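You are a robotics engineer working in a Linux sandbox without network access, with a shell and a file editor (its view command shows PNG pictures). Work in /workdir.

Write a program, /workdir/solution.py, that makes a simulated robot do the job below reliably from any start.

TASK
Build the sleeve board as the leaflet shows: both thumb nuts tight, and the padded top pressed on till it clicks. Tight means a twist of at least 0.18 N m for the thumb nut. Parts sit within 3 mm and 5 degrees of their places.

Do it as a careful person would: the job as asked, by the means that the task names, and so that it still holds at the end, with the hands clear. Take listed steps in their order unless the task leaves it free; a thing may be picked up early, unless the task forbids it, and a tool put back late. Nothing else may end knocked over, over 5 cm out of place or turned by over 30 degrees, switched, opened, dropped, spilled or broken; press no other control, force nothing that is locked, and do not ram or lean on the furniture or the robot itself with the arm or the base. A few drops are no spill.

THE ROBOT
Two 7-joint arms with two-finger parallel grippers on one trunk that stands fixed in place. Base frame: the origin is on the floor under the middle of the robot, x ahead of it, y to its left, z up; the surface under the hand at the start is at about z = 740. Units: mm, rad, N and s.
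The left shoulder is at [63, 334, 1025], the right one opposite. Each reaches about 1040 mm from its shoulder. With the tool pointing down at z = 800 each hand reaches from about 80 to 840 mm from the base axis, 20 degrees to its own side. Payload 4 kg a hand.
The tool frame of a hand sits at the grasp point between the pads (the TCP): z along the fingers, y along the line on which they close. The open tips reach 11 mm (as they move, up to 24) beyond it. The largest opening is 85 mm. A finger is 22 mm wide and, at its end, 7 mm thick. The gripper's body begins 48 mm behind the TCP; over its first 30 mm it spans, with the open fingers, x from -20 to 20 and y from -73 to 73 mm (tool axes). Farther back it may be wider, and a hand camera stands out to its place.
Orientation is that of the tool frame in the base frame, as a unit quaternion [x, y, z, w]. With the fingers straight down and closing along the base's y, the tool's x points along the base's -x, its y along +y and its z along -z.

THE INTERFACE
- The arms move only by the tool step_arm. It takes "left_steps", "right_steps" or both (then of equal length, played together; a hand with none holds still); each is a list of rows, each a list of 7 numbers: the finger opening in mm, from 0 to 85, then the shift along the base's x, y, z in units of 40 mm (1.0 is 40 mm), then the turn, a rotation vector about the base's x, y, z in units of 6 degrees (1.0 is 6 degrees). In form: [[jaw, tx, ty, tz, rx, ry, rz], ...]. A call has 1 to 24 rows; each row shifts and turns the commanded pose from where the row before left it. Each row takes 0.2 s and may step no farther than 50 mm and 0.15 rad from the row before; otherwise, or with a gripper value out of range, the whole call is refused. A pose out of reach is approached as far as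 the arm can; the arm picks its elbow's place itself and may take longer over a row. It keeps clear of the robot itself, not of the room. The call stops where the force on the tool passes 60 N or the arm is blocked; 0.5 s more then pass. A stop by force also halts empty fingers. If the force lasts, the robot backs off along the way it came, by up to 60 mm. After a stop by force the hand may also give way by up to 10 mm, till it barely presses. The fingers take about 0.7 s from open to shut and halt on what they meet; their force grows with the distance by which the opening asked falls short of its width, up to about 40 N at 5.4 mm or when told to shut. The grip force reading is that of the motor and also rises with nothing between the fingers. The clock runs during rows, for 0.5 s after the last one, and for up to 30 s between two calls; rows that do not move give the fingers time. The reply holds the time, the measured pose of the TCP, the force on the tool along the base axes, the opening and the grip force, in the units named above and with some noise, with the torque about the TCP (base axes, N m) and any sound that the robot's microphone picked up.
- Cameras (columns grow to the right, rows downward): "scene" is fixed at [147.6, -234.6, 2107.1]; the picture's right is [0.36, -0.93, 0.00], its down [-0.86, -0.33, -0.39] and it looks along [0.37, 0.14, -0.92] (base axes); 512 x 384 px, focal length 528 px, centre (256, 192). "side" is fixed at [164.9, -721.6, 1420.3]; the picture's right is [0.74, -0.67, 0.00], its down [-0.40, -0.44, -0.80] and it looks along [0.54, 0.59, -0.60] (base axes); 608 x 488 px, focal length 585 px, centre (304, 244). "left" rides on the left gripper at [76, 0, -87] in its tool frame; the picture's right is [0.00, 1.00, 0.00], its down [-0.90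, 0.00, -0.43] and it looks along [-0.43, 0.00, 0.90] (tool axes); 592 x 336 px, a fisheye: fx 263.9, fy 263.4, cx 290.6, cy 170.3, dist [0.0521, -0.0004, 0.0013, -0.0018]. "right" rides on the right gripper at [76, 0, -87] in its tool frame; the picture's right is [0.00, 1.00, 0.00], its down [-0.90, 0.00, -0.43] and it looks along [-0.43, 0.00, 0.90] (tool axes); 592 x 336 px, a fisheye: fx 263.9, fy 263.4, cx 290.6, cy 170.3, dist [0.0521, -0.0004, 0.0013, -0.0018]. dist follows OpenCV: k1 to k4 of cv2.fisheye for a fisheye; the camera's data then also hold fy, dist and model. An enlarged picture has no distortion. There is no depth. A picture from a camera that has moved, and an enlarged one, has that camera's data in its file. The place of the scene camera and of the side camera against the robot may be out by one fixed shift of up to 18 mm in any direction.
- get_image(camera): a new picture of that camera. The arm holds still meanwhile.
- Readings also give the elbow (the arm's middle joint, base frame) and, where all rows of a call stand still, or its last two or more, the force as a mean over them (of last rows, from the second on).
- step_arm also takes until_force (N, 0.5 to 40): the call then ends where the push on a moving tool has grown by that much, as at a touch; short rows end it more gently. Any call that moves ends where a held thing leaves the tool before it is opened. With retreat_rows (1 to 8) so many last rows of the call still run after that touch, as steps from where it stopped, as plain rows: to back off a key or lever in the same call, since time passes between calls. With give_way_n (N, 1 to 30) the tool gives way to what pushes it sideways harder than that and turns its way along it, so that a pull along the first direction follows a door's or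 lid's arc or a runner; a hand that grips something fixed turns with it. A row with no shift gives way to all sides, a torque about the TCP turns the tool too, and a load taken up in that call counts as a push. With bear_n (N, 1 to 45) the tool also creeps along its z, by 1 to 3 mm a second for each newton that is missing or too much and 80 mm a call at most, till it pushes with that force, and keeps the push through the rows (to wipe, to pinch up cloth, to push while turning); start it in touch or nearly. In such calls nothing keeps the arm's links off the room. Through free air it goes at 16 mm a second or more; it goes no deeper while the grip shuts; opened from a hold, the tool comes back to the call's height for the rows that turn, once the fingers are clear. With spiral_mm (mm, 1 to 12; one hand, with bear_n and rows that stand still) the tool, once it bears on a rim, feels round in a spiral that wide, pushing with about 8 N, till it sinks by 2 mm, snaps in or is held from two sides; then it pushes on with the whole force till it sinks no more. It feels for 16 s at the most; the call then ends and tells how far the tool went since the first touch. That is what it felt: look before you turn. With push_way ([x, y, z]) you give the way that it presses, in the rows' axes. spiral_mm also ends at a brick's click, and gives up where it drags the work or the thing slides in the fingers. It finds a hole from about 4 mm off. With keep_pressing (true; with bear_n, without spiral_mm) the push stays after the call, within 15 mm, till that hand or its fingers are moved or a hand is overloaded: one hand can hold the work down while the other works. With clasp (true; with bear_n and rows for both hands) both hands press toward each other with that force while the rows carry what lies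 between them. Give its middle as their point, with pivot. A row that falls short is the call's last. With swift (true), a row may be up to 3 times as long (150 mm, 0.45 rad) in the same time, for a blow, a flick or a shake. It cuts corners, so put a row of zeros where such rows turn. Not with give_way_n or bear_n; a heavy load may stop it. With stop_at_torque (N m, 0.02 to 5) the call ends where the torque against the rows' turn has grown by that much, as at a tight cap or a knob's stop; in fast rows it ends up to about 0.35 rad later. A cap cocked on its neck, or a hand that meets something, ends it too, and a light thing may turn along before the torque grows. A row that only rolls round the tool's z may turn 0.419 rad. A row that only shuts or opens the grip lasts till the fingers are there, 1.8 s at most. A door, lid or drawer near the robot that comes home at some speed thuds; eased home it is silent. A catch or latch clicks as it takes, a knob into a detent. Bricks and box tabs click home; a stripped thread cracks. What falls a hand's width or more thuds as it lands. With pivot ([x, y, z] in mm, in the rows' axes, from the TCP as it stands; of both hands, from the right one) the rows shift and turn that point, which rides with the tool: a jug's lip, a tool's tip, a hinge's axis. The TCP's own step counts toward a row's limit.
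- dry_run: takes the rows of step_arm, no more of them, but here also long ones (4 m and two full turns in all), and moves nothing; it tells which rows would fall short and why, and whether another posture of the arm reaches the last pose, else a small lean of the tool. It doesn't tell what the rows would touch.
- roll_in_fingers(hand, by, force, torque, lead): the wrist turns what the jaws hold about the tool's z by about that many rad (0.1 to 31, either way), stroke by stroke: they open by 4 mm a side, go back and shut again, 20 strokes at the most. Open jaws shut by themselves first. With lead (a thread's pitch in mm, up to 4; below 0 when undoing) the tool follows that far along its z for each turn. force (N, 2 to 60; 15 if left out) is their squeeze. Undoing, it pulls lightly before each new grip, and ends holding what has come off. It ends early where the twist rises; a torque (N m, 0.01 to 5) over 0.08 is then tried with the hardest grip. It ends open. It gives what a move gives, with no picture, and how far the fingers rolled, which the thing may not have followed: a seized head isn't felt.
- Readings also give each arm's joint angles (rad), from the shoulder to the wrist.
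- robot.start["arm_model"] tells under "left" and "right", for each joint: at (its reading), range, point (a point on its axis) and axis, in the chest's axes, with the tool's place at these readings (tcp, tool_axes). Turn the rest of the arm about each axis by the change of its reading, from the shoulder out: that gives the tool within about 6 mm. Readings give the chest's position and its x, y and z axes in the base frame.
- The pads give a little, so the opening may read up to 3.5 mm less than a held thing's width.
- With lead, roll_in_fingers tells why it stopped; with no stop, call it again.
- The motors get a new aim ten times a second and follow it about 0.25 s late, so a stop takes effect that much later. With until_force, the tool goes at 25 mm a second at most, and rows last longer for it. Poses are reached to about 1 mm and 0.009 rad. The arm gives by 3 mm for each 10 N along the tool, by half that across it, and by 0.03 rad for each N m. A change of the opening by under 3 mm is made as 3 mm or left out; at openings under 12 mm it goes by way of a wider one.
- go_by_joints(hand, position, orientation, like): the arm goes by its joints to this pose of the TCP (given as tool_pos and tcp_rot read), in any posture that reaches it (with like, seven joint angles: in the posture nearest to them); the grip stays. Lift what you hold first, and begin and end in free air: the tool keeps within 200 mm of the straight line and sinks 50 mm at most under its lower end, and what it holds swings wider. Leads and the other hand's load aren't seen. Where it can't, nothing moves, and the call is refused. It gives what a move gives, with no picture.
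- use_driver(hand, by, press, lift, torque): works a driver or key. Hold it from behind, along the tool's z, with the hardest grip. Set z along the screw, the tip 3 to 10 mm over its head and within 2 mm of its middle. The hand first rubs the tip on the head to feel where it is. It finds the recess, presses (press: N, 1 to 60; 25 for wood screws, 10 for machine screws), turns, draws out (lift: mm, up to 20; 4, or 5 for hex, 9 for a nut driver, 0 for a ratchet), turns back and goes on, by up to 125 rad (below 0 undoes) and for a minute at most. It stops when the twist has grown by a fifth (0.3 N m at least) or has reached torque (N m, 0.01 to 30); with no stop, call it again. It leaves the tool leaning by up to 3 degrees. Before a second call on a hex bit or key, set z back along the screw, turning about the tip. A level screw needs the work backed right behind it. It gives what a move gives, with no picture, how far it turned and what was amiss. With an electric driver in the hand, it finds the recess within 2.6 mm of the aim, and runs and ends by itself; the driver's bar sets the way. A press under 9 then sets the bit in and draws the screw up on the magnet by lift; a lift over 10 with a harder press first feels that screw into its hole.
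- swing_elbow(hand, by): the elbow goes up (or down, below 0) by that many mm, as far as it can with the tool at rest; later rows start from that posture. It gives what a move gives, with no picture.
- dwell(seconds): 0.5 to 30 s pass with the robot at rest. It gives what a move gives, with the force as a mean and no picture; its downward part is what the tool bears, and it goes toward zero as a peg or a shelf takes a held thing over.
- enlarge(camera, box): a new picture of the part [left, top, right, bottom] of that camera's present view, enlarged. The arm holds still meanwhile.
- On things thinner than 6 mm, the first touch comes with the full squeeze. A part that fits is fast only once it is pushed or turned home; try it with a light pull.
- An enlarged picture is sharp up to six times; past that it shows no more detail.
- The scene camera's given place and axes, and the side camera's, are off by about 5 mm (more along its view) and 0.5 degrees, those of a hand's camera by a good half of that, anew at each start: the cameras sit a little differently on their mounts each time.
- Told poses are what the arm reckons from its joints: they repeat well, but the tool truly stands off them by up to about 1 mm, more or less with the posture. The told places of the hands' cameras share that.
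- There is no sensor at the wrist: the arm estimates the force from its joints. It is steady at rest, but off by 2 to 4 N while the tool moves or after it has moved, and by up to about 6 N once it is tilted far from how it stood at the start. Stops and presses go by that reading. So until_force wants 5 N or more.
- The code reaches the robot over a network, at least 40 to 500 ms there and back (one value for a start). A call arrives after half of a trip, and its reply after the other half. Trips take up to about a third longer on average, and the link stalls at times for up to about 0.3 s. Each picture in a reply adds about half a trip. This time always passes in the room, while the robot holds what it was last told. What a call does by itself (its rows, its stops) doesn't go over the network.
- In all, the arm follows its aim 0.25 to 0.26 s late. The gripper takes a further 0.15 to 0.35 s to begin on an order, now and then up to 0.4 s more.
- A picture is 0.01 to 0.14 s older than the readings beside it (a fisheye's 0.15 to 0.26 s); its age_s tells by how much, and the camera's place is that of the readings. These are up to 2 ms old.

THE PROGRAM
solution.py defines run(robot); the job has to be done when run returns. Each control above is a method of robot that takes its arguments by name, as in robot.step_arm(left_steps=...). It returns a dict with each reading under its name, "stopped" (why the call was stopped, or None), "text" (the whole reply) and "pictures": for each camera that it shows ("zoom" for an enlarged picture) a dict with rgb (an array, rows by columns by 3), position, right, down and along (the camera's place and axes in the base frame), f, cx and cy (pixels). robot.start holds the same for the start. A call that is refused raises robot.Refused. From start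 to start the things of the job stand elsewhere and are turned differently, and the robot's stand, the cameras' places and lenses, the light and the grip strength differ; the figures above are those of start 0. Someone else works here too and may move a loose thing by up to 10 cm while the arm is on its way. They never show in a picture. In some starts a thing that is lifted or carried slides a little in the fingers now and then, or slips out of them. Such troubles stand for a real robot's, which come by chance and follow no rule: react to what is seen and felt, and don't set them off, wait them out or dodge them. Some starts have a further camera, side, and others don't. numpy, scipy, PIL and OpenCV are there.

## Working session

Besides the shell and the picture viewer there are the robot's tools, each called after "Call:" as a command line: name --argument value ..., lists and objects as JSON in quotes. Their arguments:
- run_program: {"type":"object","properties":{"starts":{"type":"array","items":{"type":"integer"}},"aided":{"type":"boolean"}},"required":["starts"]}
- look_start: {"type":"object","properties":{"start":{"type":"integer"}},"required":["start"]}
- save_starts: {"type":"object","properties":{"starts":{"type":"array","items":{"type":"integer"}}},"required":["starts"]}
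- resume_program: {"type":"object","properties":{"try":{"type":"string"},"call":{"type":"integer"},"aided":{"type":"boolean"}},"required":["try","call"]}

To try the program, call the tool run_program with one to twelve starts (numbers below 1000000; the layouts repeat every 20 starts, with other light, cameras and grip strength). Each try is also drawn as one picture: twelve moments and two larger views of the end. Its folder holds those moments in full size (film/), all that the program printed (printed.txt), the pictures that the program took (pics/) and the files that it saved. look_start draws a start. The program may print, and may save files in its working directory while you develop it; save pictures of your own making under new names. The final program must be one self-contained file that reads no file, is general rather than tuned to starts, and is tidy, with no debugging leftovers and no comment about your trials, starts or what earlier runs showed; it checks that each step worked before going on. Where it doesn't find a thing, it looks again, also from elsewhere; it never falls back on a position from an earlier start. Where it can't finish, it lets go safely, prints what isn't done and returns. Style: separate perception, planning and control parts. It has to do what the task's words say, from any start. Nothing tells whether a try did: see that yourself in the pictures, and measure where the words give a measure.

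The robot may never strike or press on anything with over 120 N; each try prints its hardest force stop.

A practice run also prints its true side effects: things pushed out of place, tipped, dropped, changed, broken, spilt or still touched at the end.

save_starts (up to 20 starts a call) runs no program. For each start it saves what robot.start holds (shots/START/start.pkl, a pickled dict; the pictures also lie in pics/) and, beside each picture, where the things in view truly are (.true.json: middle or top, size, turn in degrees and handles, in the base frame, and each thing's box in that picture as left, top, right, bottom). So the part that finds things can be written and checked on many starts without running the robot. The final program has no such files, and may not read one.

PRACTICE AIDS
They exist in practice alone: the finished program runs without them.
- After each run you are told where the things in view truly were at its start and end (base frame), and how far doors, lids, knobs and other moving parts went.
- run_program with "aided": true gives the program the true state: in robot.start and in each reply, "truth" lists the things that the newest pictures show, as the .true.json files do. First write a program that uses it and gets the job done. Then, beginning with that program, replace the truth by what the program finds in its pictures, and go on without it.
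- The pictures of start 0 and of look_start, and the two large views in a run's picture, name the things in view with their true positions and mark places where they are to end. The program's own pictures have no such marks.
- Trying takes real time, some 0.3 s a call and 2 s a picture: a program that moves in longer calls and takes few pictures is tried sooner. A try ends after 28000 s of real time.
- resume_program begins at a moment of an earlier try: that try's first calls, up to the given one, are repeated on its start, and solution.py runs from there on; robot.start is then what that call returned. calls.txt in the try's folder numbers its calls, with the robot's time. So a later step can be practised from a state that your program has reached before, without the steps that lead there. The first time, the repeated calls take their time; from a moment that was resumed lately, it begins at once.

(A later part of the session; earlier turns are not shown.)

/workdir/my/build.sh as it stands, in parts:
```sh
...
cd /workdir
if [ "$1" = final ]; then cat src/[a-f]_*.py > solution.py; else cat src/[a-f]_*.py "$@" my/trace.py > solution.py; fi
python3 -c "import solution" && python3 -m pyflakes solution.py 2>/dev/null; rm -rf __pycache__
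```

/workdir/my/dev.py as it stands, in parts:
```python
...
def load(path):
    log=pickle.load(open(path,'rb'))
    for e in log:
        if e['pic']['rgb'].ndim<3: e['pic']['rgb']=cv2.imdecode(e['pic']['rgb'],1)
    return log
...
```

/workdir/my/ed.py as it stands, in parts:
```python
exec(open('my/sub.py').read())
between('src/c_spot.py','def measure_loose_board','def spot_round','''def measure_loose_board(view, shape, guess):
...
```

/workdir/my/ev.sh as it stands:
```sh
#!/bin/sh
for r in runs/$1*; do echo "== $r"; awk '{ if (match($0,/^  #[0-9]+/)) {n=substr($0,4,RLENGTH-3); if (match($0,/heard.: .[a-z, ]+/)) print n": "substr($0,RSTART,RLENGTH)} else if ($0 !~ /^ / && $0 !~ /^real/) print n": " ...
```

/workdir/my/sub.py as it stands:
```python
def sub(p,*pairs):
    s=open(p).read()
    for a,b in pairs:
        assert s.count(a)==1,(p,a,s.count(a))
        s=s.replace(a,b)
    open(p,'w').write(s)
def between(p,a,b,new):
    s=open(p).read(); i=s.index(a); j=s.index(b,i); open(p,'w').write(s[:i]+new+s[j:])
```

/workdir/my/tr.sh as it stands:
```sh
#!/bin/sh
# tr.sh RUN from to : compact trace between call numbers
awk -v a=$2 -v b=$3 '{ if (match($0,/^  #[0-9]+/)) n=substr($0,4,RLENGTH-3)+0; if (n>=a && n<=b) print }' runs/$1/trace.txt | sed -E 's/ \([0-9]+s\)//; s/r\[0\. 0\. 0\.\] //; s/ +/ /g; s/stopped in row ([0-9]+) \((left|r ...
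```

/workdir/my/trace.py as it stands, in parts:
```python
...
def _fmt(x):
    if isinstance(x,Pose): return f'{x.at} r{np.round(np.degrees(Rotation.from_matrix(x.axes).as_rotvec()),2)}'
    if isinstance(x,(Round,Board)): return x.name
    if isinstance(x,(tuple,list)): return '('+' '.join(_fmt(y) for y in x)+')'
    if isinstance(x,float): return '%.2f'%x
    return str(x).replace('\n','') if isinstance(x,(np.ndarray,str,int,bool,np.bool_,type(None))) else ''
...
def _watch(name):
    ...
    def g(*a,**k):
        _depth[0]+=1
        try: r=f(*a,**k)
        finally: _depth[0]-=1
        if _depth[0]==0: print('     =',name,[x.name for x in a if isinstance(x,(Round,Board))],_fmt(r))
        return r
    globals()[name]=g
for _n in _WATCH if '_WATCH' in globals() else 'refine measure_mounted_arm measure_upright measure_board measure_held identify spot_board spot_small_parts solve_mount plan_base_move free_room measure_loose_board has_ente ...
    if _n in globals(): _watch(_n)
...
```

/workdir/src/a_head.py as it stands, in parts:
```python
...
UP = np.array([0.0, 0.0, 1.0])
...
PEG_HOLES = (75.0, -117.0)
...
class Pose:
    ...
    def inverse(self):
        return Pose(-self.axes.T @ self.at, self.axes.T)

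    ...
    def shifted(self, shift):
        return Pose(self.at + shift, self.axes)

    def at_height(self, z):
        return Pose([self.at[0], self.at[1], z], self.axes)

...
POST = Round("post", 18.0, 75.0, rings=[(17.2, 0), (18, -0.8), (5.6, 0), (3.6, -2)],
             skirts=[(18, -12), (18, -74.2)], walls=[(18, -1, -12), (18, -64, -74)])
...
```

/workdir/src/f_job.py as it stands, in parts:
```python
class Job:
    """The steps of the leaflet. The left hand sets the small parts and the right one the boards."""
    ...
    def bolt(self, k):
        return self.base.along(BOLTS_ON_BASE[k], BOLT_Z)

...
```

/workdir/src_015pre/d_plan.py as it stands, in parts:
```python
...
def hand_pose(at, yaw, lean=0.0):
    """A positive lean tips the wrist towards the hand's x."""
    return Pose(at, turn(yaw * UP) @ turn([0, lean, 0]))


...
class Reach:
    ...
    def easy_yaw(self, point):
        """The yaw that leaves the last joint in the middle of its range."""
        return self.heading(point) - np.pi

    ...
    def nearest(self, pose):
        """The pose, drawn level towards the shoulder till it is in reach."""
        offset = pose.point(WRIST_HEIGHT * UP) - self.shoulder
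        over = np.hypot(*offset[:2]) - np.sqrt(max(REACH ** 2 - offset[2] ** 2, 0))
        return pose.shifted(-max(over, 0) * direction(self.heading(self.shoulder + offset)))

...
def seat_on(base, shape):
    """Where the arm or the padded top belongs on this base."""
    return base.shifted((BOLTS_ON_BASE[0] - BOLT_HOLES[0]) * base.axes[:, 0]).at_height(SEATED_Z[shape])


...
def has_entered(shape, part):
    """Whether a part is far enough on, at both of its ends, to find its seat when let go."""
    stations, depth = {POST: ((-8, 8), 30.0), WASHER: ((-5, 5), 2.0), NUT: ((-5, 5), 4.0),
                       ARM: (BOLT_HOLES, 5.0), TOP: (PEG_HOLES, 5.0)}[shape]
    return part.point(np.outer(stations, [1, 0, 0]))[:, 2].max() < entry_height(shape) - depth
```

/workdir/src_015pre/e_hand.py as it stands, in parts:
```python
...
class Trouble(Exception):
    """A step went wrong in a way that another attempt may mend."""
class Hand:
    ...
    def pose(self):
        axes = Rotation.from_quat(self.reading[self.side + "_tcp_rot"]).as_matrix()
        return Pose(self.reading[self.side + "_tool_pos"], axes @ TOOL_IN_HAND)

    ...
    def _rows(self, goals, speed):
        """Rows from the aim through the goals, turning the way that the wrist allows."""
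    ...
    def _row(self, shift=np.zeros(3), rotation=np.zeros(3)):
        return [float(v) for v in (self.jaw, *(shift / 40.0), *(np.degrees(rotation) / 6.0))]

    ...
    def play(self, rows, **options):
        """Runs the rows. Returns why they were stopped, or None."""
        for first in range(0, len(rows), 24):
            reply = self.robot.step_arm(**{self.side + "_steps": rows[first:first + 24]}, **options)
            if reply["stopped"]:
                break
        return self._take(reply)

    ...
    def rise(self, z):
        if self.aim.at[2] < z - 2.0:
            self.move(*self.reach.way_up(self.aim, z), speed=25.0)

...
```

```bash
cd /workdir && python3 - <<'E'
exec(open('my/sub.py').read())
sub('src/d_plan.py',("TOP: (PEG_HOLES, 5.0)}","TOP: (PEG_HOLES, 3.5)}"))
sub('my/trace.py',("    if isinstance(x,(Round,Board)): return x.name","    if isinstance(x,(Round,Board,Toppled)): return x.name+'~'*isinstance(x,Toppled)"),
("[x.name for x in a if isinstance(x,(Round,Board))]","[_fmt(x) for x in a if isinstance(x,(Round,Board,Toppled))]"),
("'refine measure_mounted_arm","'measure spot_toppled_parts plan_standing_up refine measure_mounted_arm"))
E
cat > my/x_rec.py <<'E'

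# ---- dev: force drops and let the job recover from them
def drop_on_way(hand, goal, frac, jaw):
    rows = hand._rows([goal], 35.0)
    k = int(frac * len(rows))
    for row in rows[k:]:
        row[0] = jaw
    hand.load = None; hand.jaw = jaw
    hand.play(rows[:k + 3] + [hand._row()] * 3)
    hand.aim = hand.pose; hand.lost_at = hand.pose.at
    raise Trouble("FORCED DROP")

_PLAN = {}
_sight_bolt, _sight_seat = Job.sight_bolt, Job.sight_seat
def _sb(job, hand, k):
    modes = _PLAN.get((hand.load, k), [])
    if modes:
        mode, rng, src = modes.pop(0), _PLAN["rng"], hand.pose
        print("drop", hand.load.name, mode)
        if mode == "lift":
            drop_on_way(hand, hand.reach.nearest(src.shifted(140 * UP)), rng.uniform(0.0, 0.4), hand.width + 14)
        hand.rise(hand.clear_z)
        b = job.bolt(k)
        drop_on_way(hand, hand.reach.nearest(hand_pose(np.r_[b[:2], hand.clear_z], hand.reach.easy_yaw(b))), rng.uniform(0.05, 0.85), hand.width + 14)
    return _sight_bolt(job, hand, k)
def _ss(job, hand):
    modes = _PLAN.get(hand.load, [])
    if modes:
        modes.pop(0); print("drop", hand.load.name)
        goal = hand.reach.nearest((seat_on(job.base, hand.load) @ hand.held.inverse()).at_height(hand.clear_z + 5))
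        drop_on_way(hand, goal, _PLAN["rng"].uniform(0.0, 0.6), 80.0)
    return _sight_seat(job, hand)
Job.sight_bolt, Job.sight_seat = _sb, _ss
_steps = Job.steps
def _st(job):
    s = job.robot.start
    _PLAN["rng"] = np.random.default_rng(int(s["left_tool_pos"][0] * 10 + s["right_tool_pos"][0] * 10))
    _PLAN.update(_DROPS)
    return [x for x in _steps(job) if _KEEP(x[0])]
Job.steps = _st
Job.ATTEMPTS = 6
E
cat > my/x_posts.py <<'E'
_DROPS = {(POST, 0): ["carry"], (POST, 1): ["carry"]}
_KEEP = lambda name: "finding" in name or "post" in name
E
my/build.sh my/x_rec.py my/x_posts.py
```

```text
(no output)
```

Call:
run_program --starts '[2100,2102,2105,2107,2111,2114]' --aided true

```text
start 2100: the program ran to its end; ended at 265 s after 113 calls; force stops 0; side effects: none; picture: runs/016_start2100/film.png
truly, at the start (base frame, mm): sleeve board base middle [578.0, -11.0, 803.0], turned 166.0 degrees; sleeve board arm middle [701.0, -332.0, 767.0], turned 179.0 degrees; wooden post middle [697.0, 288.0, 783.0], turned -87.0 degrees; washer middle [580.0, 282.0, 755.0], turned -87.0 degrees; wooden post middle [701.0, 198.0, 783.0], turned -87.0 degrees; washer middle [584.0, 192.0, 755.0], turned -87.0 degrees; thumb nut middle [635.0, 285.0, 752.0], turned -87.0 degrees; thumb nut middle [639.0, 195.0, 752.0], turned -87.0 degrees; padded top middle [700.0, -426.0, 768.0], turned 179.0 degrees; sleeve board parts tray middle [637.0, 240.0, 747.0], turned -87.0 degrees; sleeve board tray middle [698.0, -379.0, 750.0], turned -91.0 degrees; small orange t-shirt middle [619.0, 546.0, 775.0], its own corners (two of the hem, then the upper outer ends) [[536.0, 533.0, 747.0], [604.0, 549.0, 745.0], [661.0, 440.0, 745.0], [563.0, 621.0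, 745.0]], the middle of its top edge [695.0, 517.0, 749.0], 20% lying open; sleeve board leaflet middle [886.0, -50.0, 873.0], turned -88.0 degrees
truly, at the end (base frame, mm): sleeve board base middle [578.0, -10.0, 803.0], turned 166.0 degrees; sleeve board arm middle [701.0, -332.0, 767.0], turned 179.0 degrees; wooden post middle [564.0, -7.0, 797.0], turned -111.0 degrees; washer middle [580.0, 282.0, 755.0], turned -87.0 degrees; wooden post middle [452.0, 21.0, 797.0], turned -157.0 degrees; washer middle [584.0, 192.0, 755.0], turned -87.0 degrees; thumb nut middle [635.0, 285.0, 752.0], turned -87.0 degrees; thumb nut middle [639.0, 195.0, 752.0], turned -87.0 degrees; padded top middle [700.0, -426.0, 768.0], turned 179.0 degrees; small orange t-shirt middle [619.0, 546.0, 775.0], its own corners (two of the hem, then the upper outer ends) [[536.0, 533.0, 747.0], [604.0, 549.0, 745.0], [661.0, 440.0, 745.0], [563.0, 621.0, 745.0]], the middle of its top edge [695.0, 517.0, 749.0], 20% lying open; ironing tub middle [703.0, 532.0, 780.0], turned -91.0 degrees
drop post carry
the post on the middle bolt: FORCED DROP
drop post carry
the post on the outer bolt: FORCED DROP
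The sleeve board is built.
real 267 {'step_arm': 201, 'get_image': 5, 'enlarge': 33}

start 2102: the program ran to its end; ended at 281 s after 134 calls; force stops 0; side effects: none; picture: runs/016_start2102/film.png
truly, at the start (base frame, mm): sleeve board base middle [579.0, 71.0, 803.0], turned 173.0 degrees; sleeve board arm middle [750.0, -165.0, 767.0], turned -179.0 degrees; wooden post middle [673.0, 488.0, 783.0], turned -85.0 degrees; washer middle [556.0, 479.0, 755.0], turned -85.0 degrees; wooden post middle [680.0, 398.0, 783.0], turned -85.0 degrees; washer middle [563.0, 389.0, 755.0], turned -85.0 degrees; thumb nut middle [611.0, 483.0, 752.0], turned -85.0 degrees; thumb nut middle [618.0, 393.0, 752.0], turned -85.0 degrees; padded top middle [752.0, -259.0, 768.0], turned -179.0 degrees; sleeve board parts tray middle [614.0, 438.0, 747.0], turned -85.0 degrees; small orange t-shirt middle [579.0, 727.0, 775.0], its own corners (two of the hem, then the upper outer ends) [[498.0, 703.0, 747.0], [564.0, 728.0, 745.0], [635.0, 628.0, 745.0], [514.0, 794.0, 745.0]], the middle of its top edge [658.0, 708.0, 749.0], 20% lying open; ironing tub middle [664.0, 724.0, 780.0], turned -84.0 degrees; sleeve board tray middle [749.0, -212.0, 750.0], turned -89.0 degrees; small orange t-shirt middle [751.0, 732.0, 775.0], its own corners (two of the hem, then the upper outer ends) [[723.0, 720.0, 746.0], [751.0, 714.0, 745.0], [825.0, 654.0, 745.0], [727.0, 830.0, 746.0]], the middle of its top edge [791.0, 765.0, 746.0], 20% lying open
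truly, at the end (base frame, mm): sleeve board base middle [579.0, 71.0, 803.0], turned 172.0 degrees; sleeve board arm middle [750.0, -165.0, 767.0], turned -179.0 degrees; wooden post middle [564.0, 74.0, 797.0], turned -127.0 degrees; washer middle [556.0, 479.0, 755.0], turned -85.0 degrees; wooden post middle [450.0, 88.0, 797.0], turned -40.0 degrees; washer middle [563.0, 389.0, 755.0], turned -85.0 degrees; thumb nut middle [611.0, 483.0, 752.0], turned -85.0 degrees; thumb nut middle [618.0, 393.0, 752.0], turned -85.0 degrees; padded top middle [752.0, -259.0, 768.0], turned -179.0 degrees; small orange t-shirt middle [579.0, 727.0, 775.0], its own corners (two of the hem, then the upper outer ends) [[498.0, 703.0, 747.0], [564.0, 728.0, 745.0], [635.0, 628.0, 745.0], [514.0, 794.0, 745.0]], the middle of its top edge [658.0, 708.0, 749.0], 20% lying open; sleeve board parts tray middle [614.0, 438.0, 747.0], turned -85.0 degrees; ironing tub middle [664.0, 724.0, 780.0], turned -84.0 degrees
drop post carry
the post on the middle bolt: FORCED DROP
the post on the outer bolt: it had toppled and was stood up again
drop post carry
the post on the outer bolt: FORCED DROP
The sleeve board is built.
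real 264 {'step_arm': 199, 'get_image': 6, 'enlarge': 29, 'go_by_joints': 6}

start 2105: the program ran to its end; ended at 561 s after 261 calls; force stops 0; side effects: none; picture: runs/016_start2105/film.png
truly, at the start (base frame, mm): sleeve board base middle [573.0, 51.0, 803.0], turned -16.0 degrees; sleeve board arm middle [794.0, -268.0, 767.0], turned -175.0 degrees; wooden post middle [716.0, 352.0, 783.0], turned -92.0 degrees; washer middle [599.0, 356.0, 755.0], turned -92.0 degrees; wooden post middle [713.0, 262.0, 783.0], turned -92.0 degrees; washer middle [596.0, 266.0, 755.0], turned -92.0 degrees; thumb nut middle [654.0, 354.0, 752.0], turned -92.0 degrees; thumb nut middle [651.0, 264.0, 752.0], turned -92.0 degrees; padded top middle [802.0, -361.0, 768.0], turned -175.0 degrees; sleeve board tray middle [795.0, -315.0, 750.0], turned -85.0 degrees
truly, at the end (base frame, mm): sleeve board base middle [546.0, 69.0, 803.0], turned -15.0 degrees; sleeve board arm middle [794.0, -268.0, 767.0], turned -175.0 degrees; wooden post middle [387.0, 300.0, 757.0], turned 160.0 degrees; washer middle [599.0, 356.0, 755.0], turned -92.0 degrees; wooden post middle [446.0, 444.0, 758.0], turned 159.0 degrees; washer middle [596.0, 266.0, 755.0], turned -92.0 degrees; thumb nut middle [654.0, 354.0, 752.0], turned -92.0 degrees; thumb nut middle [651.0, 264.0, 752.0], turned -92.0 degrees; padded top middle [802.0, -361.0, 768.0], turned -175.0 degrees; small orange t-shirt middle [656.0, 623.0, 775.0], its own corners (two of the hem, then the upper outer ends) [[573.0, 607.0, 747.0], [641.0, 626.0, 745.0], [702.0, 519.0, 745.0], [598.0, 696.0, 745.0]], the middle of its top edge [733.0, 596.0, 749.0], 20% lying open
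drop post carry
the post on the middle bolt: FORCED DROP
the post on the middle bolt: it is not on the bolt
the post on the middle bolt: no loose post is in sight
the post on the middle bolt: no loose post is in sight
the post on the middle bolt: it had toppled and was stood up again
the post on the middle bolt: the post slipped out of the fingers
Not done: the post on the middle bolt; the post on the outer bolt.
real 526 {'step_arm': 363, 'get_image': 11, 'enlarge': 65, 'go_by_joints': 11}

start 2107: the program ran to its end; ended at 279 s after 119 calls; force stops 0; side effects: none; picture: runs/016_start2107/film.png
truly, at the start (base frame, mm): sleeve board base middle [568.0, 85.0, 803.0], turned -152.0 degrees; sleeve board arm middle [779.0, -190.0, 767.0], turned -165.0 degrees; wooden post middle [632.0, 445.0, 783.0], turned -84.0 degrees; washer middle [516.0, 432.0, 755.0], turned -84.0 degrees; wooden post middle [642.0, 355.0, 783.0], turned -84.0 degrees; washer middle [526.0, 342.0, 755.0], turned -84.0 degrees; thumb nut middle [571.0, 438.0, 752.0], turned -84.0 degrees; thumb nut middle [581.0, 348.0, 752.0], turned -84.0 degrees; padded top middle [803.0, -281.0, 768.0], turned -165.0 degrees; sleeve board parts tray middle [576.0, 393.0, 747.0], turned -84.0 degrees; small orange t-shirt middle [547.0, 687.0, 775.0], its own corners (two of the hem, then the upper outer ends) [[466.0, 662.0, 747.0], [532.0, 688.0, 745.0], [604.0, 588.0, 745.0], [481.0, 753.0, 745.0]], the middle of its top edge [626.0, 669.0, 749.0], 20% lying open
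truly, at the end (base frame, mm): sleeve board base middle [568.0, 85.0, 803.0], turned -152.0 degrees; sleeve board arm middle [779.0, -190.0, 767.0], turned -165.0 degrees; wooden post middle [453.0, 24.0, 797.0], turned 64.0 degrees; washer middle [516.0, 432.0, 755.0], turned -84.0 degrees; wooden post middle [555.0, 77.0, 797.0], turned -113.0 degrees; washer middle [526.0, 342.0, 755.0], turned -84.0 degrees; thumb nut middle [571.0, 438.0, 752.0], turned -84.0 degrees; thumb nut middle [581.0, 348.0, 752.0], turned -84.0 degrees; padded top middle [803.0, -281.0, 768.0], turned -165.0 degrees; small orange t-shirt middle [547.0, 687.0, 775.0], its own corners (two of the hem, then the upper outer ends) [[466.0, 662.0, 747.0], [532.0, 688.0, 745.0], [604.0, 588.0, 745.0], [481.0, 753.0, 745.0]], the middle of its top edge [626.0, 669.0, 749.0], 20% lying open; sleeve board parts tray middle [576.0, 393.0, 747.0], turned -84.0 degrees; ironing tub middle [632.0, 685.0, 780.0], turned -83.0 degrees
drop post carry
the post on the middle bolt: FORCED DROP
drop post carry
the post on the outer bolt: FORCED DROP
The sleeve board is built.
real 280 {'step_arm': 200, 'get_image': 5, 'enlarge': 36, 'go_by_joints': 3}

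start 2111: the program ran to its end; ended at 567 s after 237 calls; force stops 0; side effects: none; picture: runs/016_start2111/film.png
truly, at the start (base frame, mm): sleeve board base middle [663.0, -24.0, 803.0], turned -82.0 degrees; sleeve board arm middle [730.0, -309.0, 767.0], turned -177.0 degrees; wooden post middle [683.0, 317.0, 783.0], turned -92.0 degrees; washer middle [566.0, 322.0, 755.0], turned -92.0 degrees; wooden post middle [680.0, 227.0, 783.0], turned -92.0 degrees; washer middle [563.0, 232.0, 755.0], turned -92.0 degrees; thumb nut middle [621.0, 320.0, 752.0], turned -92.0 degrees; thumb nut middle [618.0, 230.0, 752.0], turned -92.0 degrees; padded top middle [734.0, -403.0, 768.0], turned -177.0 degrees; sleeve board parts tray middle [620.0, 275.0, 747.0], turned -92.0 degrees; sleeve board tray middle [730.0, -356.0, 750.0], turned -87.0 degrees; small orange t-shirt middle [584.0, 576.0, 775.0], its own corners (two of the hem, then the upper outer ends) [[502.0, 555.0, 747.0], [569.0, 578.0, 745.0], [636.0, 475.0, 745.0], [522.0, 646.0, 745.0]], the middle of its top edge [662.0, 554.0, 749.0], 20% lying open
truly, at the end (base frame, mm): sleeve board base middle [558.0, -24.0, 803.0], turned -98.0 degrees; sleeve board arm middle [730.0, -309.0, 767.0], turned -177.0 degrees; wooden post middle [556.0, -39.0, 797.0], turned -126.0 degrees; washer middle [566.0, 322.0, 755.0], turned -92.0 degrees; wooden post middle [541.0, 6.0, 778.0], turned -75.0 degrees; washer middle [563.0, 232.0, 755.0], turned -92.0 degrees; thumb nut middle [621.0, 320.0, 752.0], turned -92.0 degrees; thumb nut middle [618.0, 230.0, 752.0], turned -92.0 degrees; padded top middle [734.0, -403.0, 768.0], turned -177.0 degrees; small orange t-shirt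 middle [584.0, 576.0, 775.0], its own corners (two of the hem, then the upper outer ends) [[502.0, 555.0, 747.0], [569.0, 578.0, 745.0], [636.0, 475.0, 745.0], [522.0, 646.0, 745.0]], the middle of its top edge [662.0, 554.0, 749.0], 20% lying open; ironing tub middle [669.0, 570.0, 780.0], turned -86.0 degrees
drop post carry
the post on the middle bolt: FORCED DROP
the post on the outer bolt: the left hand met something on its way down
the post on the outer bolt: the left hand met something on its way down
the post on the outer bolt: the left hand met something on its way down
the post on the outer bolt: the left hand met something on its way down
the post on the outer bolt: the left hand met something on its way down
the post on the outer bolt: the left hand met something on its way down
Not done: the post on the outer bolt.
real 505 {'step_arm': 365, 'get_image': 11, 'enlarge': 60, 'go_by_joints': 3}

start 2114: the program ran to its end; ended at 394 s after 181 calls; force stops 0; side effects: none; picture: runs/016_start2114/film.png
truly, at the start (base frame, mm): sleeve board base middle [655.0, 20.0, 803.0], turned 128.0 degrees; sleeve board arm middle [736.0, -262.0, 767.0], turned -171.0 degrees; wooden post middle [668.0, 380.0, 783.0], turned -79.0 degrees; washer middle [553.0, 358.0, 755.0], turned -79.0 degrees; wooden post middle [685.0, 292.0, 783.0], turned -79.0 degrees; washer middle [570.0, 270.0, 755.0], turned -79.0 degrees; thumb nut middle [607.0, 369.0, 752.0], turned -79.0 degrees; thumb nut middle [624.0, 280.0, 752.0], turned -79.0 degrees; padded top middle [750.0, -354.0, 768.0], turned -171.0 degrees; sleeve board parts tray middle [616.0, 324.0, 747.0], turned -79.0 degrees
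truly, at the end (base frame, mm): sleeve board base middle [636.0, -1.0, 803.0], turned 129.0 degrees; sleeve board arm middle [736.0, -262.0, 767.0], turned -171.0 degrees; wooden post middle [626.0, 11.0, 797.0], turned -109.0 degrees; washer middle [553.0, 358.0, 755.0], turned -79.0 degrees; wooden post middle [554.0, 100.0, 797.0], turned -108.0 degrees; washer middle [570.0, 270.0, 755.0], turned -79.0 degrees; thumb nut middle [607.0, 369.0, 752.0], turned -79.0 degrees; thumb nut middle [624.0, 280.0, 752.0], turned -79.0 degrees; padded top middle [750.0, -354.0, 768.0], turned -171.0 degrees; small orange t-shirt middle [579.0, 608.0, 775.0], its own corners (two of the hem, then the upper outer ends) [[498.0, 585.0, 747.0], [564.0, 610.0, 745.0], [634.0, 509.0, 745.0], [515.0, 676.0, 745.0]], the middle of its top edge [658.0, 589.0, 749.0], 20% lying open; ironing tub middle [664.0, 604.0, 780.0], turned -84.0 degrees; sleeve board parts tray middle [616.0, 324.0, 747.0], turned -79.0 degrees
drop post carry
the post on the middle bolt: FORCED DROP
the post on the outer bolt: it had toppled and was stood up again
drop post carry
the post on the outer bolt: FORCED DROP
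the post on the outer bolt: it had toppled and was stood up again
The sleeve board is built.
real 374 {'step_arm': 287, 'get_image': 9, 'enlarge': 36, 'go_by_joints': 6}
```

```bash
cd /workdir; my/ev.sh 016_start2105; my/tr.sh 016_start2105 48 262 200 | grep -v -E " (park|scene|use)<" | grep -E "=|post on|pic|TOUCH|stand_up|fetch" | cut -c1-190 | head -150
```

```text
== runs/016_start2105
44: drop post carry
46: the post on the middle bolt: FORCED DROP
49: heard': 'thud
92: the post on the middle bolt: it is not on the bolt
139: the post on the middle bolt: no loose post is in sight
185: the post on the middle bolt: no loose post is in sight
230: heard': 'thud
236: the post on the middle bolt: it had toppled and was stood up again
260: heard': 'thud
260: the post on the middle bolt: the post slipped out of the fingers
261: Not done: the post on the middle bolt; the post on the outer bolt.
 #48 pic left find_on_bolt<fit_round
 = measure_upright ['post'] ([555.38 66.18 832.45] 0.08)
 = spot_board ['base'] ([540. 68. 758.] r[ 0. 0. 165.] 0.93)
 #52 pic left spot_boards<find_base
 = spot_board ['base'] ([548. 68. 758.] r[ 0. 0. 165.] 0.92)
 #53 pic left picture_board<find_base
 = measure_board ['base'] ([545.84 68.59 758.13] r[ 0. 0. 164.93] 0.99)
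 #54 pic left find_base<find_on_bolt
 = measure_upright ['bolt'] ([528.7 67.67 867. ] 0.16)
 = measure_upright ['bolt'] ([560.84 65.02 867. ] 1.00)
 #56 pic left find_on_bolt<fit_round
 = measure_upright ['post'] ([567. 56.94 830.9 ] 0.11)
 #58 pic left find_on_bolt<fit_round
 = measure_upright ['post'] ([553.34 61.55 837.21] 0.14)
 #60 pic left find_round<fit_round
 = identify ['post'] (post [715.84 352.22 820.16] 0.79)
 #61 127.8 fetch_round<fit_round l [716.0,352.6,911.5] F[0.5,-1.3,-0.6] w51.1 j-0.30 
 #62 132.6 fetch_round<fit_round l until=7.0 [715.9,352.1,813.0] F[1.2,-2.0,-0.8] w51.1 j-0.37 
 #63 pic left fetch_round<fit_round
 = measure ['post'] ([715.79 351.8 820.27] 0.86)
 #64 134.6 fetch_round<fit_round l [716.2,352.1,813.5] F[1.2,-2.1,-0.8] w35.9 j-0.37 
 #67 pic left measure_load<check_load
 = measure_held ['post'] ([0.64 0.45 6.57] r[-0.2 0.05 0. ] 0.91)
 = measure_upright ['bolt'] ([560.61 64.57 867. ] 1.00)
 #71 149.7 lower<fit_round l until=7.0 [561.0,64.6,870.0] F[1.3,-1.1,-0.6] w35.9 j-0.53 
 #72 151.4 lower<fit_round l until=7.0 [560.9,64.1,863.3] F[0.9,-0.7,0.3] w35.9 j-0.54  TOUCH
 #73 155.4 lower<fit_round l until=14.0 [561.2,64.4,863.1] F[0.1,0.0,6.3] w35.9 j-0.53 
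 #74 156.8 lower<fit_round l until=7.0 [561.4,64.7,863.5] F[0.9,-0.8,-0.5] w35.9 j-0.53  TOUCH
 #75 161.0 lower<fit_round l until=14.0 [561.3,64.0,863.3] F[-1.1,-0.6,6.2] w35.9 j-0.53 
 #76 162.4 lower<fit_round l until=7.0 [561.2,64.1,862.9] F[0.8,-0.9,-0.7] w35.9 j-0.53  TOUCH
 #77 pic left measure_load<is_on
 = measure_held ['post'] ([0.56 0.12 6.55] r[ 0.08 -0.43 -0. ] 0.87)
 = has_entered ['post'] True
 #81 pic left find_on_bolt<fit_round
 = measure_upright ['post'] ([555.94 68.56 839.63] 0.23)
 = spot_board ['base'] ([540. 68. 758.] r[ 0. 0. 165.] 0.94)
 #86 pic left spot_boards<find_base
 = spot_board ['base'] ([548. 68. 758.] r[ 0. 0. 165.] 0.90)
 #87 pic left picture_board<find_base
 = measure_board ['base'] ([545.97 68.3 758.08] r[ 0. 0. 164.92] 0.94)
 #88 pic left find_base<find_on_bolt
 = measure_upright ['bolt'] ([530.44 67.32 867. ] 0.22)
 = measure_upright ['bolt'] ([560.91 64.79 867. ] 0.74)
 #90 pic left find_on_bolt<fit_round
 = measure_upright ['post'] ([565.52 70.36 832.45] 0.18)
 #92 pic left find_on_bolt<fit_round
 = measure_upright ['post'] ([561.71 68.07 834.02] 0.26)
the post on the middle bolt: it is not on the bolt
 #94 pic left find_on_bolt<fit_round
 = measure_upright ['post'] ([556.14 68.34 839.73] 0.22)
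 = spot_board ['base'] ([540. 68. 758.] r[ 0. 0. 165.] 0.94)
 #98 pic left spot_boards<find_base
 = spot_board ['base'] ([548. 68. 758.] r[ 0. 0. 165.] 0.89)
 #99 pic left picture_board<find_base
 = measure_board ['base'] ([545.65 68.34 758.2 ] r[ 0. 0. 164.93] 0.94)
 #100 pic left find_base<find_on_bolt
 = measure_upright ['bolt'] ([528.58 68.22 867. ] 0.16)
 = measure_upright ['bolt'] ([560.62 64.9 867. ] 0.73)
 #102 pic left find_on_bolt<fit_round
 = measure_upright ['post'] ([565.56 70.64 833.54] 0.18)
 #104 pic left find_on_bolt<fit_round
 = measure_upright ['post'] ([563.55 71.48 838.6 ] 0.26)
 #107 pic left look_for_small_parts<seek_round
 = spot_small_parts [] ((washer [599.18 356.19 757.03] r[0. 0. 0.]) (washer [596.42 266.46 757.05] r[0. 0. 0.]) (thumb nut [653.96 353.97 756.96] r[0. 0. 0.]) (thumb nut [651.16 263.72 756.8
 = spot_toppled_parts ['post~'] ((post~ [849.75 153.53 763.97] r[ 0. 0. 59.15]) (post~ [847.34 275.58 764.06] r[ 0. 0. 76.92]))
 #109 pic left find_round<fit_round
 = identify ['post~'] (post~ [848.37 151.27 763.37] r[-13.79 27.95 47.77] 0.15)
 #111 pic left find_round<fit_round
 = identify ['post~'] (post~ [843.93 292.2 784.45] r[ 0. 0. 84.02] 0.49)
 #113 pic left look_for_small_parts<seek_round
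 = spot_small_parts [] ((thumb nut [654.05 256.84 757.09] r[0. 0. 0.]))
 = spot_toppled_parts ['post~'] ((post~ [539.12 39.15 764.12] r[ 0. 0. 30.85]) (post~ [866.8 65.89 764.06] r[ 0. 0. 64.15]) (post~ [691.25 24.31 764.02] r[ 0. 0. 76.39]))
 #115 pic left find_round<fit_round
 = identify ['post~'] (post~ [540.75 45.05 754.15] r[ 0. 0. 25.03] 0.27)
 #117 pic left find_round<fit_round
 = identify ['post~'] (post~ [859.83 64.09 762.21] r[ 0. 0. 65.48] 0.47)
 #119 pic left find_round<fit_round
 = identify ['post~'] (post~ [691.06 10.11 749.44] r[ 0. 0. 82.29] 0.30)
 #121 pic left look_for_small_parts<seek_round
 = spot_small_parts [] ((washer [595.95 266.84 756.97] r[0. 0. 0.]) (washer [598.9 356.74 757.01] r[0. 0. 0.]) (thumb nut [651.82 263.74 756.91] r[0. 0. 0.]) (thumb nut [654.77 354.01 756.83
 = spot_toppled_parts ['post~'] ((post~ [272.39 214.04 764.06] r[ 0. 0. 97.16]))
 #123 pic left find_round<fit_round
 = identify ['post~'] (post~ [265.23 207.27 762.85] r[ 0. 0. 90.61] 0.34)
 #125 pic left look_for_small_parts<seek_round
 = spot_small_parts [] ()
 = spot_toppled_parts ['post~'] ((post~ [541.1 84.88 764.03] r[ 0. 0. 130.65]) (post~ [274.91 -79.44 763.92] r[ 0. 0. 90.98]) (post~ [274.43 -12.47 764.14] r[ 0. 0. 90.83]) (post~ [633.87 8.
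 #127 pic left find_round<fit_round
 = identify ['post~'] (post~ [537.49 84.94 768.8 ] r[ -0.67 -0.22 129.59] 0.52)
 #129 pic left find_round<fit_round
 = identify ['post~'] (post~ [267.25 -74.15 754.61] r[-7.47 7.24 91.43] 0.44)
 #131 pic left find_round<fit_round
 = identify ['post~'] (post~ [271.02 -13.63 773.23] r[ 0. 0. 90.58] 0.36)
 #133 pic left find_round<fit_round
 = identify ['post~'] (post~ [643.48 6.1 763.72] r[ 0. 0. 164.9] 0.25)
 #135 pic left look_for_small_parts<seek_round
 = spot_small_parts [] ((thumb nut [ 872.93 -228.69 756.93] r[0. 0. 0.]))
 = spot_toppled_parts ['post~'] ((post~ [ 870.6 -252.37 763.82] r[0. 0. 2.73]) (post~ [ 866.83 -212.29 763.98] r[0. 0. 2.98]))
 #137 pic left find_round<fit_round
 = identify ['post~'] (post~ [ 874.78 -258.14 759.39] r[0. 0. 3.66] 0.48)
 #139 pic left find_round<fit_round
 = identify ['post~'] (post~ [ 868.82 -225.22 746. ] r[0. 0. 4.77] 0.39)
the post on the middle bolt: no loose post is in sight
 #141 pic left find_on_bolt<fit_round
 = measure_upright ['post'] ([556.03 68.68 839.25] 0.26)
 = spot_board ['base'] ([540. 68. 758.] r[ 0. 0. 165.] 0.94)
 #145 pic left spot_boards<find_base
 = spot_board ['base'] ([548. 68. 758.] r[ 0. 0. 165.] 0.89)
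 #146 pic left picture_board<find_base
 = measure_board ['base'] ([545.87 68.38 758.4 ] r[ 0. 0. 164.91] 0.94)
 #147 pic left find_base<find_on_bolt
 = measure_upright ['bolt'] ([527.31 68.33 867. ] 0.16)
 = measure_upright ['bolt'] ([560.74 64.79 867. ] 0.73)
 #149 pic left find_on_bolt<fit_round
 = measure_upright ['post'] ([558.48 62.18 834.82] 0.19)
 #151 pic left find_on_bolt<fit_round
 = measure_upright ['post'] ([561.78 67.61 836.81] 0.25)
 #154 pic left look_for_small_parts<seek_round
 = spot_small_parts [] ((washer [598.87 356.23 757.05] r[0. 0. 0.]) (washer [595.87 266.72 757.09] r[0. 0. 0.]) (thumb nut [650.86 264.69 758.8 ] r[0. 0. 0.]) (thumb nut [654.22 353.91 756.8
 = spot_toppled_parts ['post~'] ()
 #156 pic left look_for_small_parts<seek_round
 = spot_small_parts [] ((thumb nut [648.58 257. 757.01] r[0. 0. 0.]))
 = spot_toppled_parts ['post~'] ((post~ [540.89 83.48 764.1 ] r[ 0. 0. 130.61]) (post~ [250.28 -21.29 763.99] r[ 0. 0. 90.67]) (post~ [274.51 2.91 764.01] r[ 0. 0. 90.63]) (post~ [635.28 8.5
 #158 pic left find_round<fit_round
 = identify ['post~'] (post~ [538.88 93.79 760.85] r[ 0. 0. 128.16] 0.41)
 #160 pic left find_round<fit_round
 = identify ['post~'] (post~ [245.74 -19.89 770.84] r[ 0. 0. 90.13] 0.51)
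 #162 pic left find_round<fit_round
 = identify ['post~'] (post~ [264.38 -7.08 763.13] r[ 0. 0. 100.04] 0.29)
 #164 pic left find_round<fit_round
 = identify ['post~'] (post~ [638.64 6.17 754.81] r[ 0. 0. 163.06] 0.27)
 #166 pic left find_round<fit_round
 = identify ['post~'] (post~ [266.13 -74.27 764.2 ] r[ 0. 0. 90.54] 0.31)
 #169 pic left look_for_small_parts<seek_round
 = spot_small_parts [] ()
 = spot_toppled_parts ['post~'] ((post~ [426.38 141.89 763.93] r[ 0. 0. 162.28]))
 #172 pic left find_round<fit_round
 = identify ['post~'] (post~ [432.1 127.57 782.09] r[ 0. 0. 164.33] 0.21)
 #174 pic left look_for_small_parts<seek_round
 = spot_small_parts [] ()
 = spot_toppled_parts ['post~'] ((post~ [ 269.53 -230.72 764.02] r[ 0. 0. 90.6]) (post~ [408.35 67.99 764.03] r[ 0. 0. 165.72]))
 #178 pic left find_round<fit_round
 = identify ['post~'] (post~ [ 255.43 -235.82 780.37] r[ 0. 0. 96.47] 0.44)
 #180 pic left find_round<fit_round
 = identify ['post~'] (post~ [410.02 69.54 750.04] r[ 0. 0. 163.83] 0.31)
 #182 pic left look_for_small_parts<seek_round
 = spot_small_parts [] ()
 = spot_toppled_parts ['post~'] ((post~ [ 230.5 -128.83 763.93] r[ 0. 0. 44.22]))
 #185 pic left find_round<fit_round
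 = identify ['post~'] (post~ [ 224.65 -119.6 772.74] r[ 0. 0. 37.98] 0.44)
the post on the middle bolt: no loose post is in sight
```

View /workdir/runs/016_start2105/film.png

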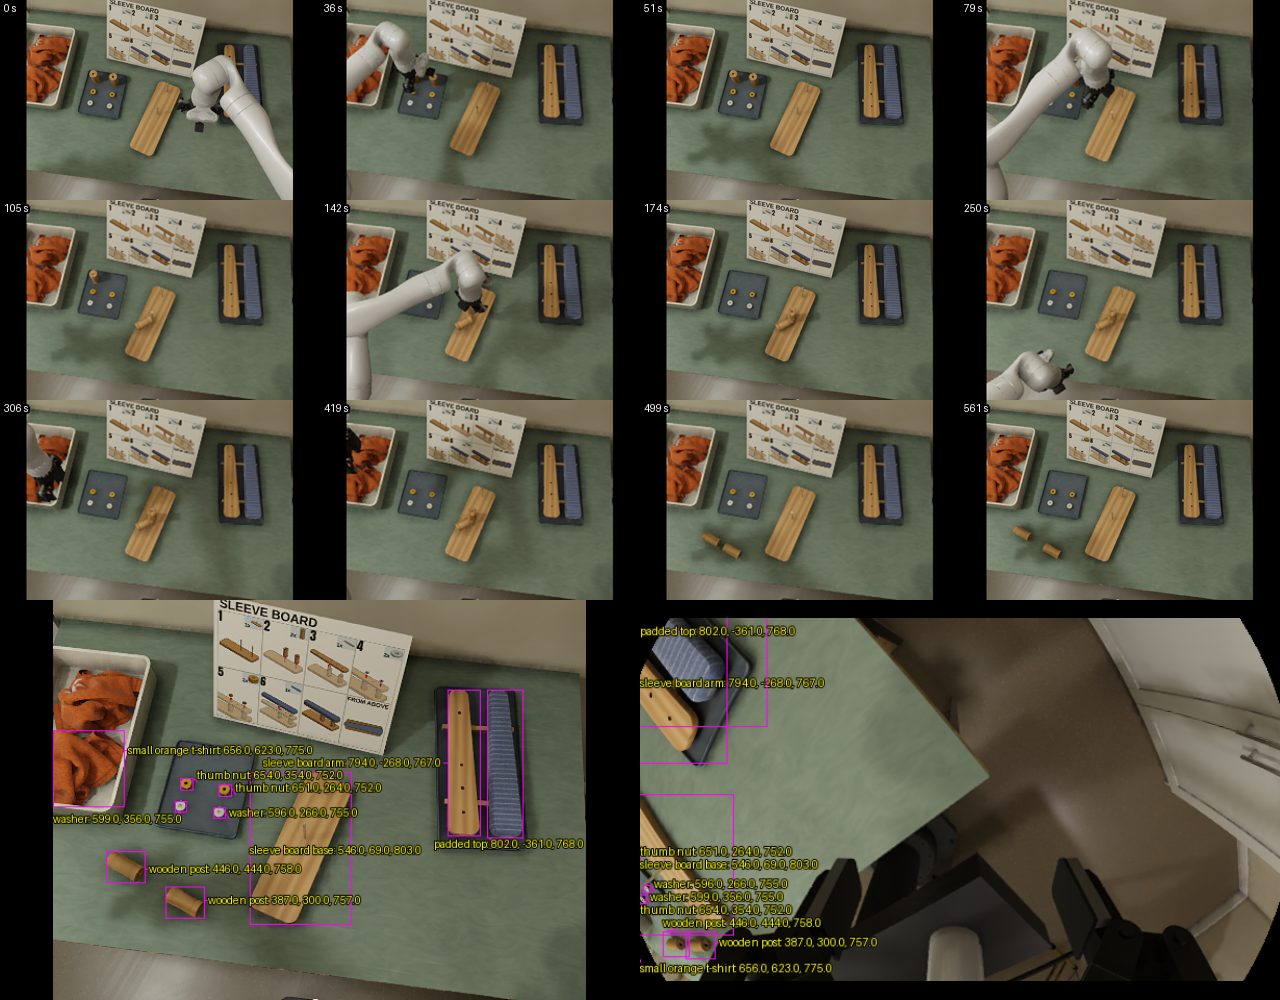

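```bash
cd /workdir && my/ev.sh 016_start2111; my/tr.sh 016_start2111 80 140 200 | grep -E "identify|post on|TOUCH|stand_up|fetch" | cut -c1-170; echo; my/tr.sh 016_start2105 205 262 200 | grep -E "identify|post on|TOUCH|stand|fetch|held|measure " | cut -c1-170
```

```text
== runs/016_start2111
46: drop post carry
48: heard': 'thud
48: the post on the middle bolt: FORCED DROP
95: the post on the outer bolt: the left hand met something on its way down
124: the post on the outer bolt: the left hand met something on its way down
151: the post on the outer bolt: the left hand met something on its way down
179: the post on the outer bolt: the left hand met something on its way down
204: the post on the outer bolt: the left hand met something on its way down
235: the post on the outer bolt: the left hand met something on its way down
237: Not done: the post on the outer bolt.
 = identify ['post~'] (post~ [553.24 126.21 781.63] r[ 0. 0. 79.29] 0.18)
 = identify ['post~'] (post~ [812.59 162.34 755.55] r[ 0. 0. 94.18] 0.27)
 = identify ['post~'] (post~ [471.54 475.75 756.51] r[ 0. 0. 94.2] 0.30)
 = identify ['post~'] (post~ [812.54 144.02 747.42] r[ 0. 0. 92.91] 0.28)
 = identify ['post~'] (post~ [541.95 6.65 780.05] r[ 0. 0. 15.17] 0.83)
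 #94 216.5 fetch_round<fit_round l [524.4,2.2,911.5] F[3.0,1.7,0.5] w51.1 j1.40 
 #95 220.4 fetch_round<fit_round l until=7.0 [523.7,2.4,846.1] F[1.3,1.1,1.9] w51.1 j1.30  TOUCH
the post on the outer bolt: the left hand met something on its way down
 = identify ['post~'] (post~ [537.16 111.89 751.96] r[ 0. 0. 83.77] 0.19)
 = identify ['post~'] (post~ [811.59 181.54 748.69] r[ 0. 0. 92.36] 0.25)
 = identify ['post~'] (post~ [812.55 144.76 745.94] r[ 0. 0. 94.1] 0.24)
 = identify ['post~'] (post~ [541.91 6.62 780.18] r[ 0. 0. 15.08] 0.82)
 #123 284.3 fetch_round<fit_round l [560.3,10.9,910.9] F[3.4,2.7,-2.1] w51.1 j-0.83 
 #124 288.2 fetch_round<fit_round l until=7.0 [561.2,12.4,846.6] F[2.2,2.4,1.1] w51.1 j-0.83  TOUCH
the post on the outer bolt: the left hand met something on its way down

 = identify ['post~'] (post~ [784.89 550.39 758.63] r[ 0. 0. 177.46] 0.01)
 = identify ['post~'] (post~ [532.45 96.39 777.07] r[ 0. 0. 129.84] 0.52)
 = identify ['post~'] (post~ [575.77 14.27 750.78] r[ 0. 0. 111.92] 0.21)
 = identify ['post~'] (post~ [263.55 308.33 777.94] r[ 0. 0. 91.22] 0.22)
 = identify ['post~'] (post~ [241.52 280.01 773.37] r[ -0. -0. -179.61] 0.33)
 = identify ['post~'] (post~ [529.64 96.16 773.62] r[ 0. 0. 129.42] 0.57)
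 #222 463.2 fetch_round<fit_round l [519.1,107.3,911.5] F[0.0,-0.1,-0.7] w51.1 j-2.72 
 #223 468.7 fetch_round<fit_round l until=7.0 [519.2,107.0,796.5] F[1.4,-0.7,-1.1] w51.1 j-2.73 
 #224 470.1 fetch_round<fit_round l until=7.0 [519.7,106.8,786.7] F[0.6,-0.4,1.2] w51.1 j-2.73  TOUCH
 #225 pic left fetch_round<fit_round
 = measure ['post~'] ([532.43 95.23 774.72] r[ 0. 0. 129.17] 0.68)
 #226 472.6 fetch_round<fit_round l [519.8,106.8,786.9] F[0.2,-0.2,1.1] w34.8 j-2.73 
 #227 474.7 look_down_on<stand_up l [519.2,107.1,917.2] F[0.7,-1.1,-1.0] w34.8 j-2.71 
 #228 477.5 look_down_on<stand_up l [429.7,330.5,1049.9] F[0.9,-0.3,-1.6] w34.8 j-1.58 
 #229 pic left stand_up<fit_round
 = plan_standing_up ['post~'] [410. 350. 780.11] r[ 80.73 47.14 -96.64]
 #230 482.9 stand_up<fit_round l [406.5,343.2,828.7] F[1.5,-0.1,-2.8] w34.8 j-3.06 {'heard': 'thud'} 
 #231 483.8 stand_up<fit_round l [404.9,341.5,828.3] F[2.2,-0.2,-3.2] w34.8 j-3.04 
 #232 485.0 stand_up<fit_round l until=7.0 [405.4,342.1,827.7] F[1.1,0.9,-3.2] w34.4 j-3.01  TOUCH
 #233 486.4 stand_up<fit_round l [405.5,342.0,827.8] F[1.1,1.0,-2.7] w49.6 j-3.01 
 #234 488.0 stand_up<fit_round l [404.8,342.5,912.1] F[1.8,0.4,-3.5] w49.6 j-2.75 
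 #235 489.6 stand_up<fit_round l [393.4,389.0,930.5] F[1.2,0.2,-1.6] w49.6 j-2.90 {'left hand out of reach,approached as far as the arm can': 'row 4 (row 4: joint 4 at it
 #236 498.8 stand_up<fit_round go_b l posit=[350.0,560.0,1000.0] orien=[0.9442692685486095,0.32917403979456505,0.0,0.0] like=[-0.67,0.2,0.0,1.85,0.0,1.1,0.0] [349.9,560.2
the post on the middle bolt: it had toppled and was stood up again
 = identify ['post'] (post [415.17 350.56 798.82] 0.27)
 = identify ['post~'] (post~ [424.55 398.76 758.01] r[-0.76 0.19 70.54] 0.76)
 #255 547.6 fetch_round<fit_round l [430.4,413.3,910.8] F[0.2,-0.1,-0.1] w51.1 j-1.10 
 #256 553.0 fetch_round<fit_round l until=7.0 [430.6,413.6,795.3] F[0.8,0.5,0.0] w51.1 j-1.16 
 #257 554.9 fetch_round<fit_round l until=7.0 [430.6,413.2,767.9] F[1.4,-0.8,-0.6] w51.1 j-1.17 
 #258 pic left fetch_round<fit_round
 = measure ['post~'] ([424.74 398.58 758.33] r[-0.76 0.19 70.31] 0.88)
 #259 557.3 fetch_round<fit_round l [430.7,413.2,768.1] F[1.6,-0.7,-0.4] w35.5 j-1.17 
 #260 559.4 look_down_on<stand_up l [430.8,412.9,915.7] F[-0.4,0.4,-1.7] w0.0 j-1.10 {'heard': 'thud'}  the held thing left the tool
the post on the middle bolt: the post slipped out of the fingers
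Not done: the post on the middle bolt; the post on the outer bolt.
```

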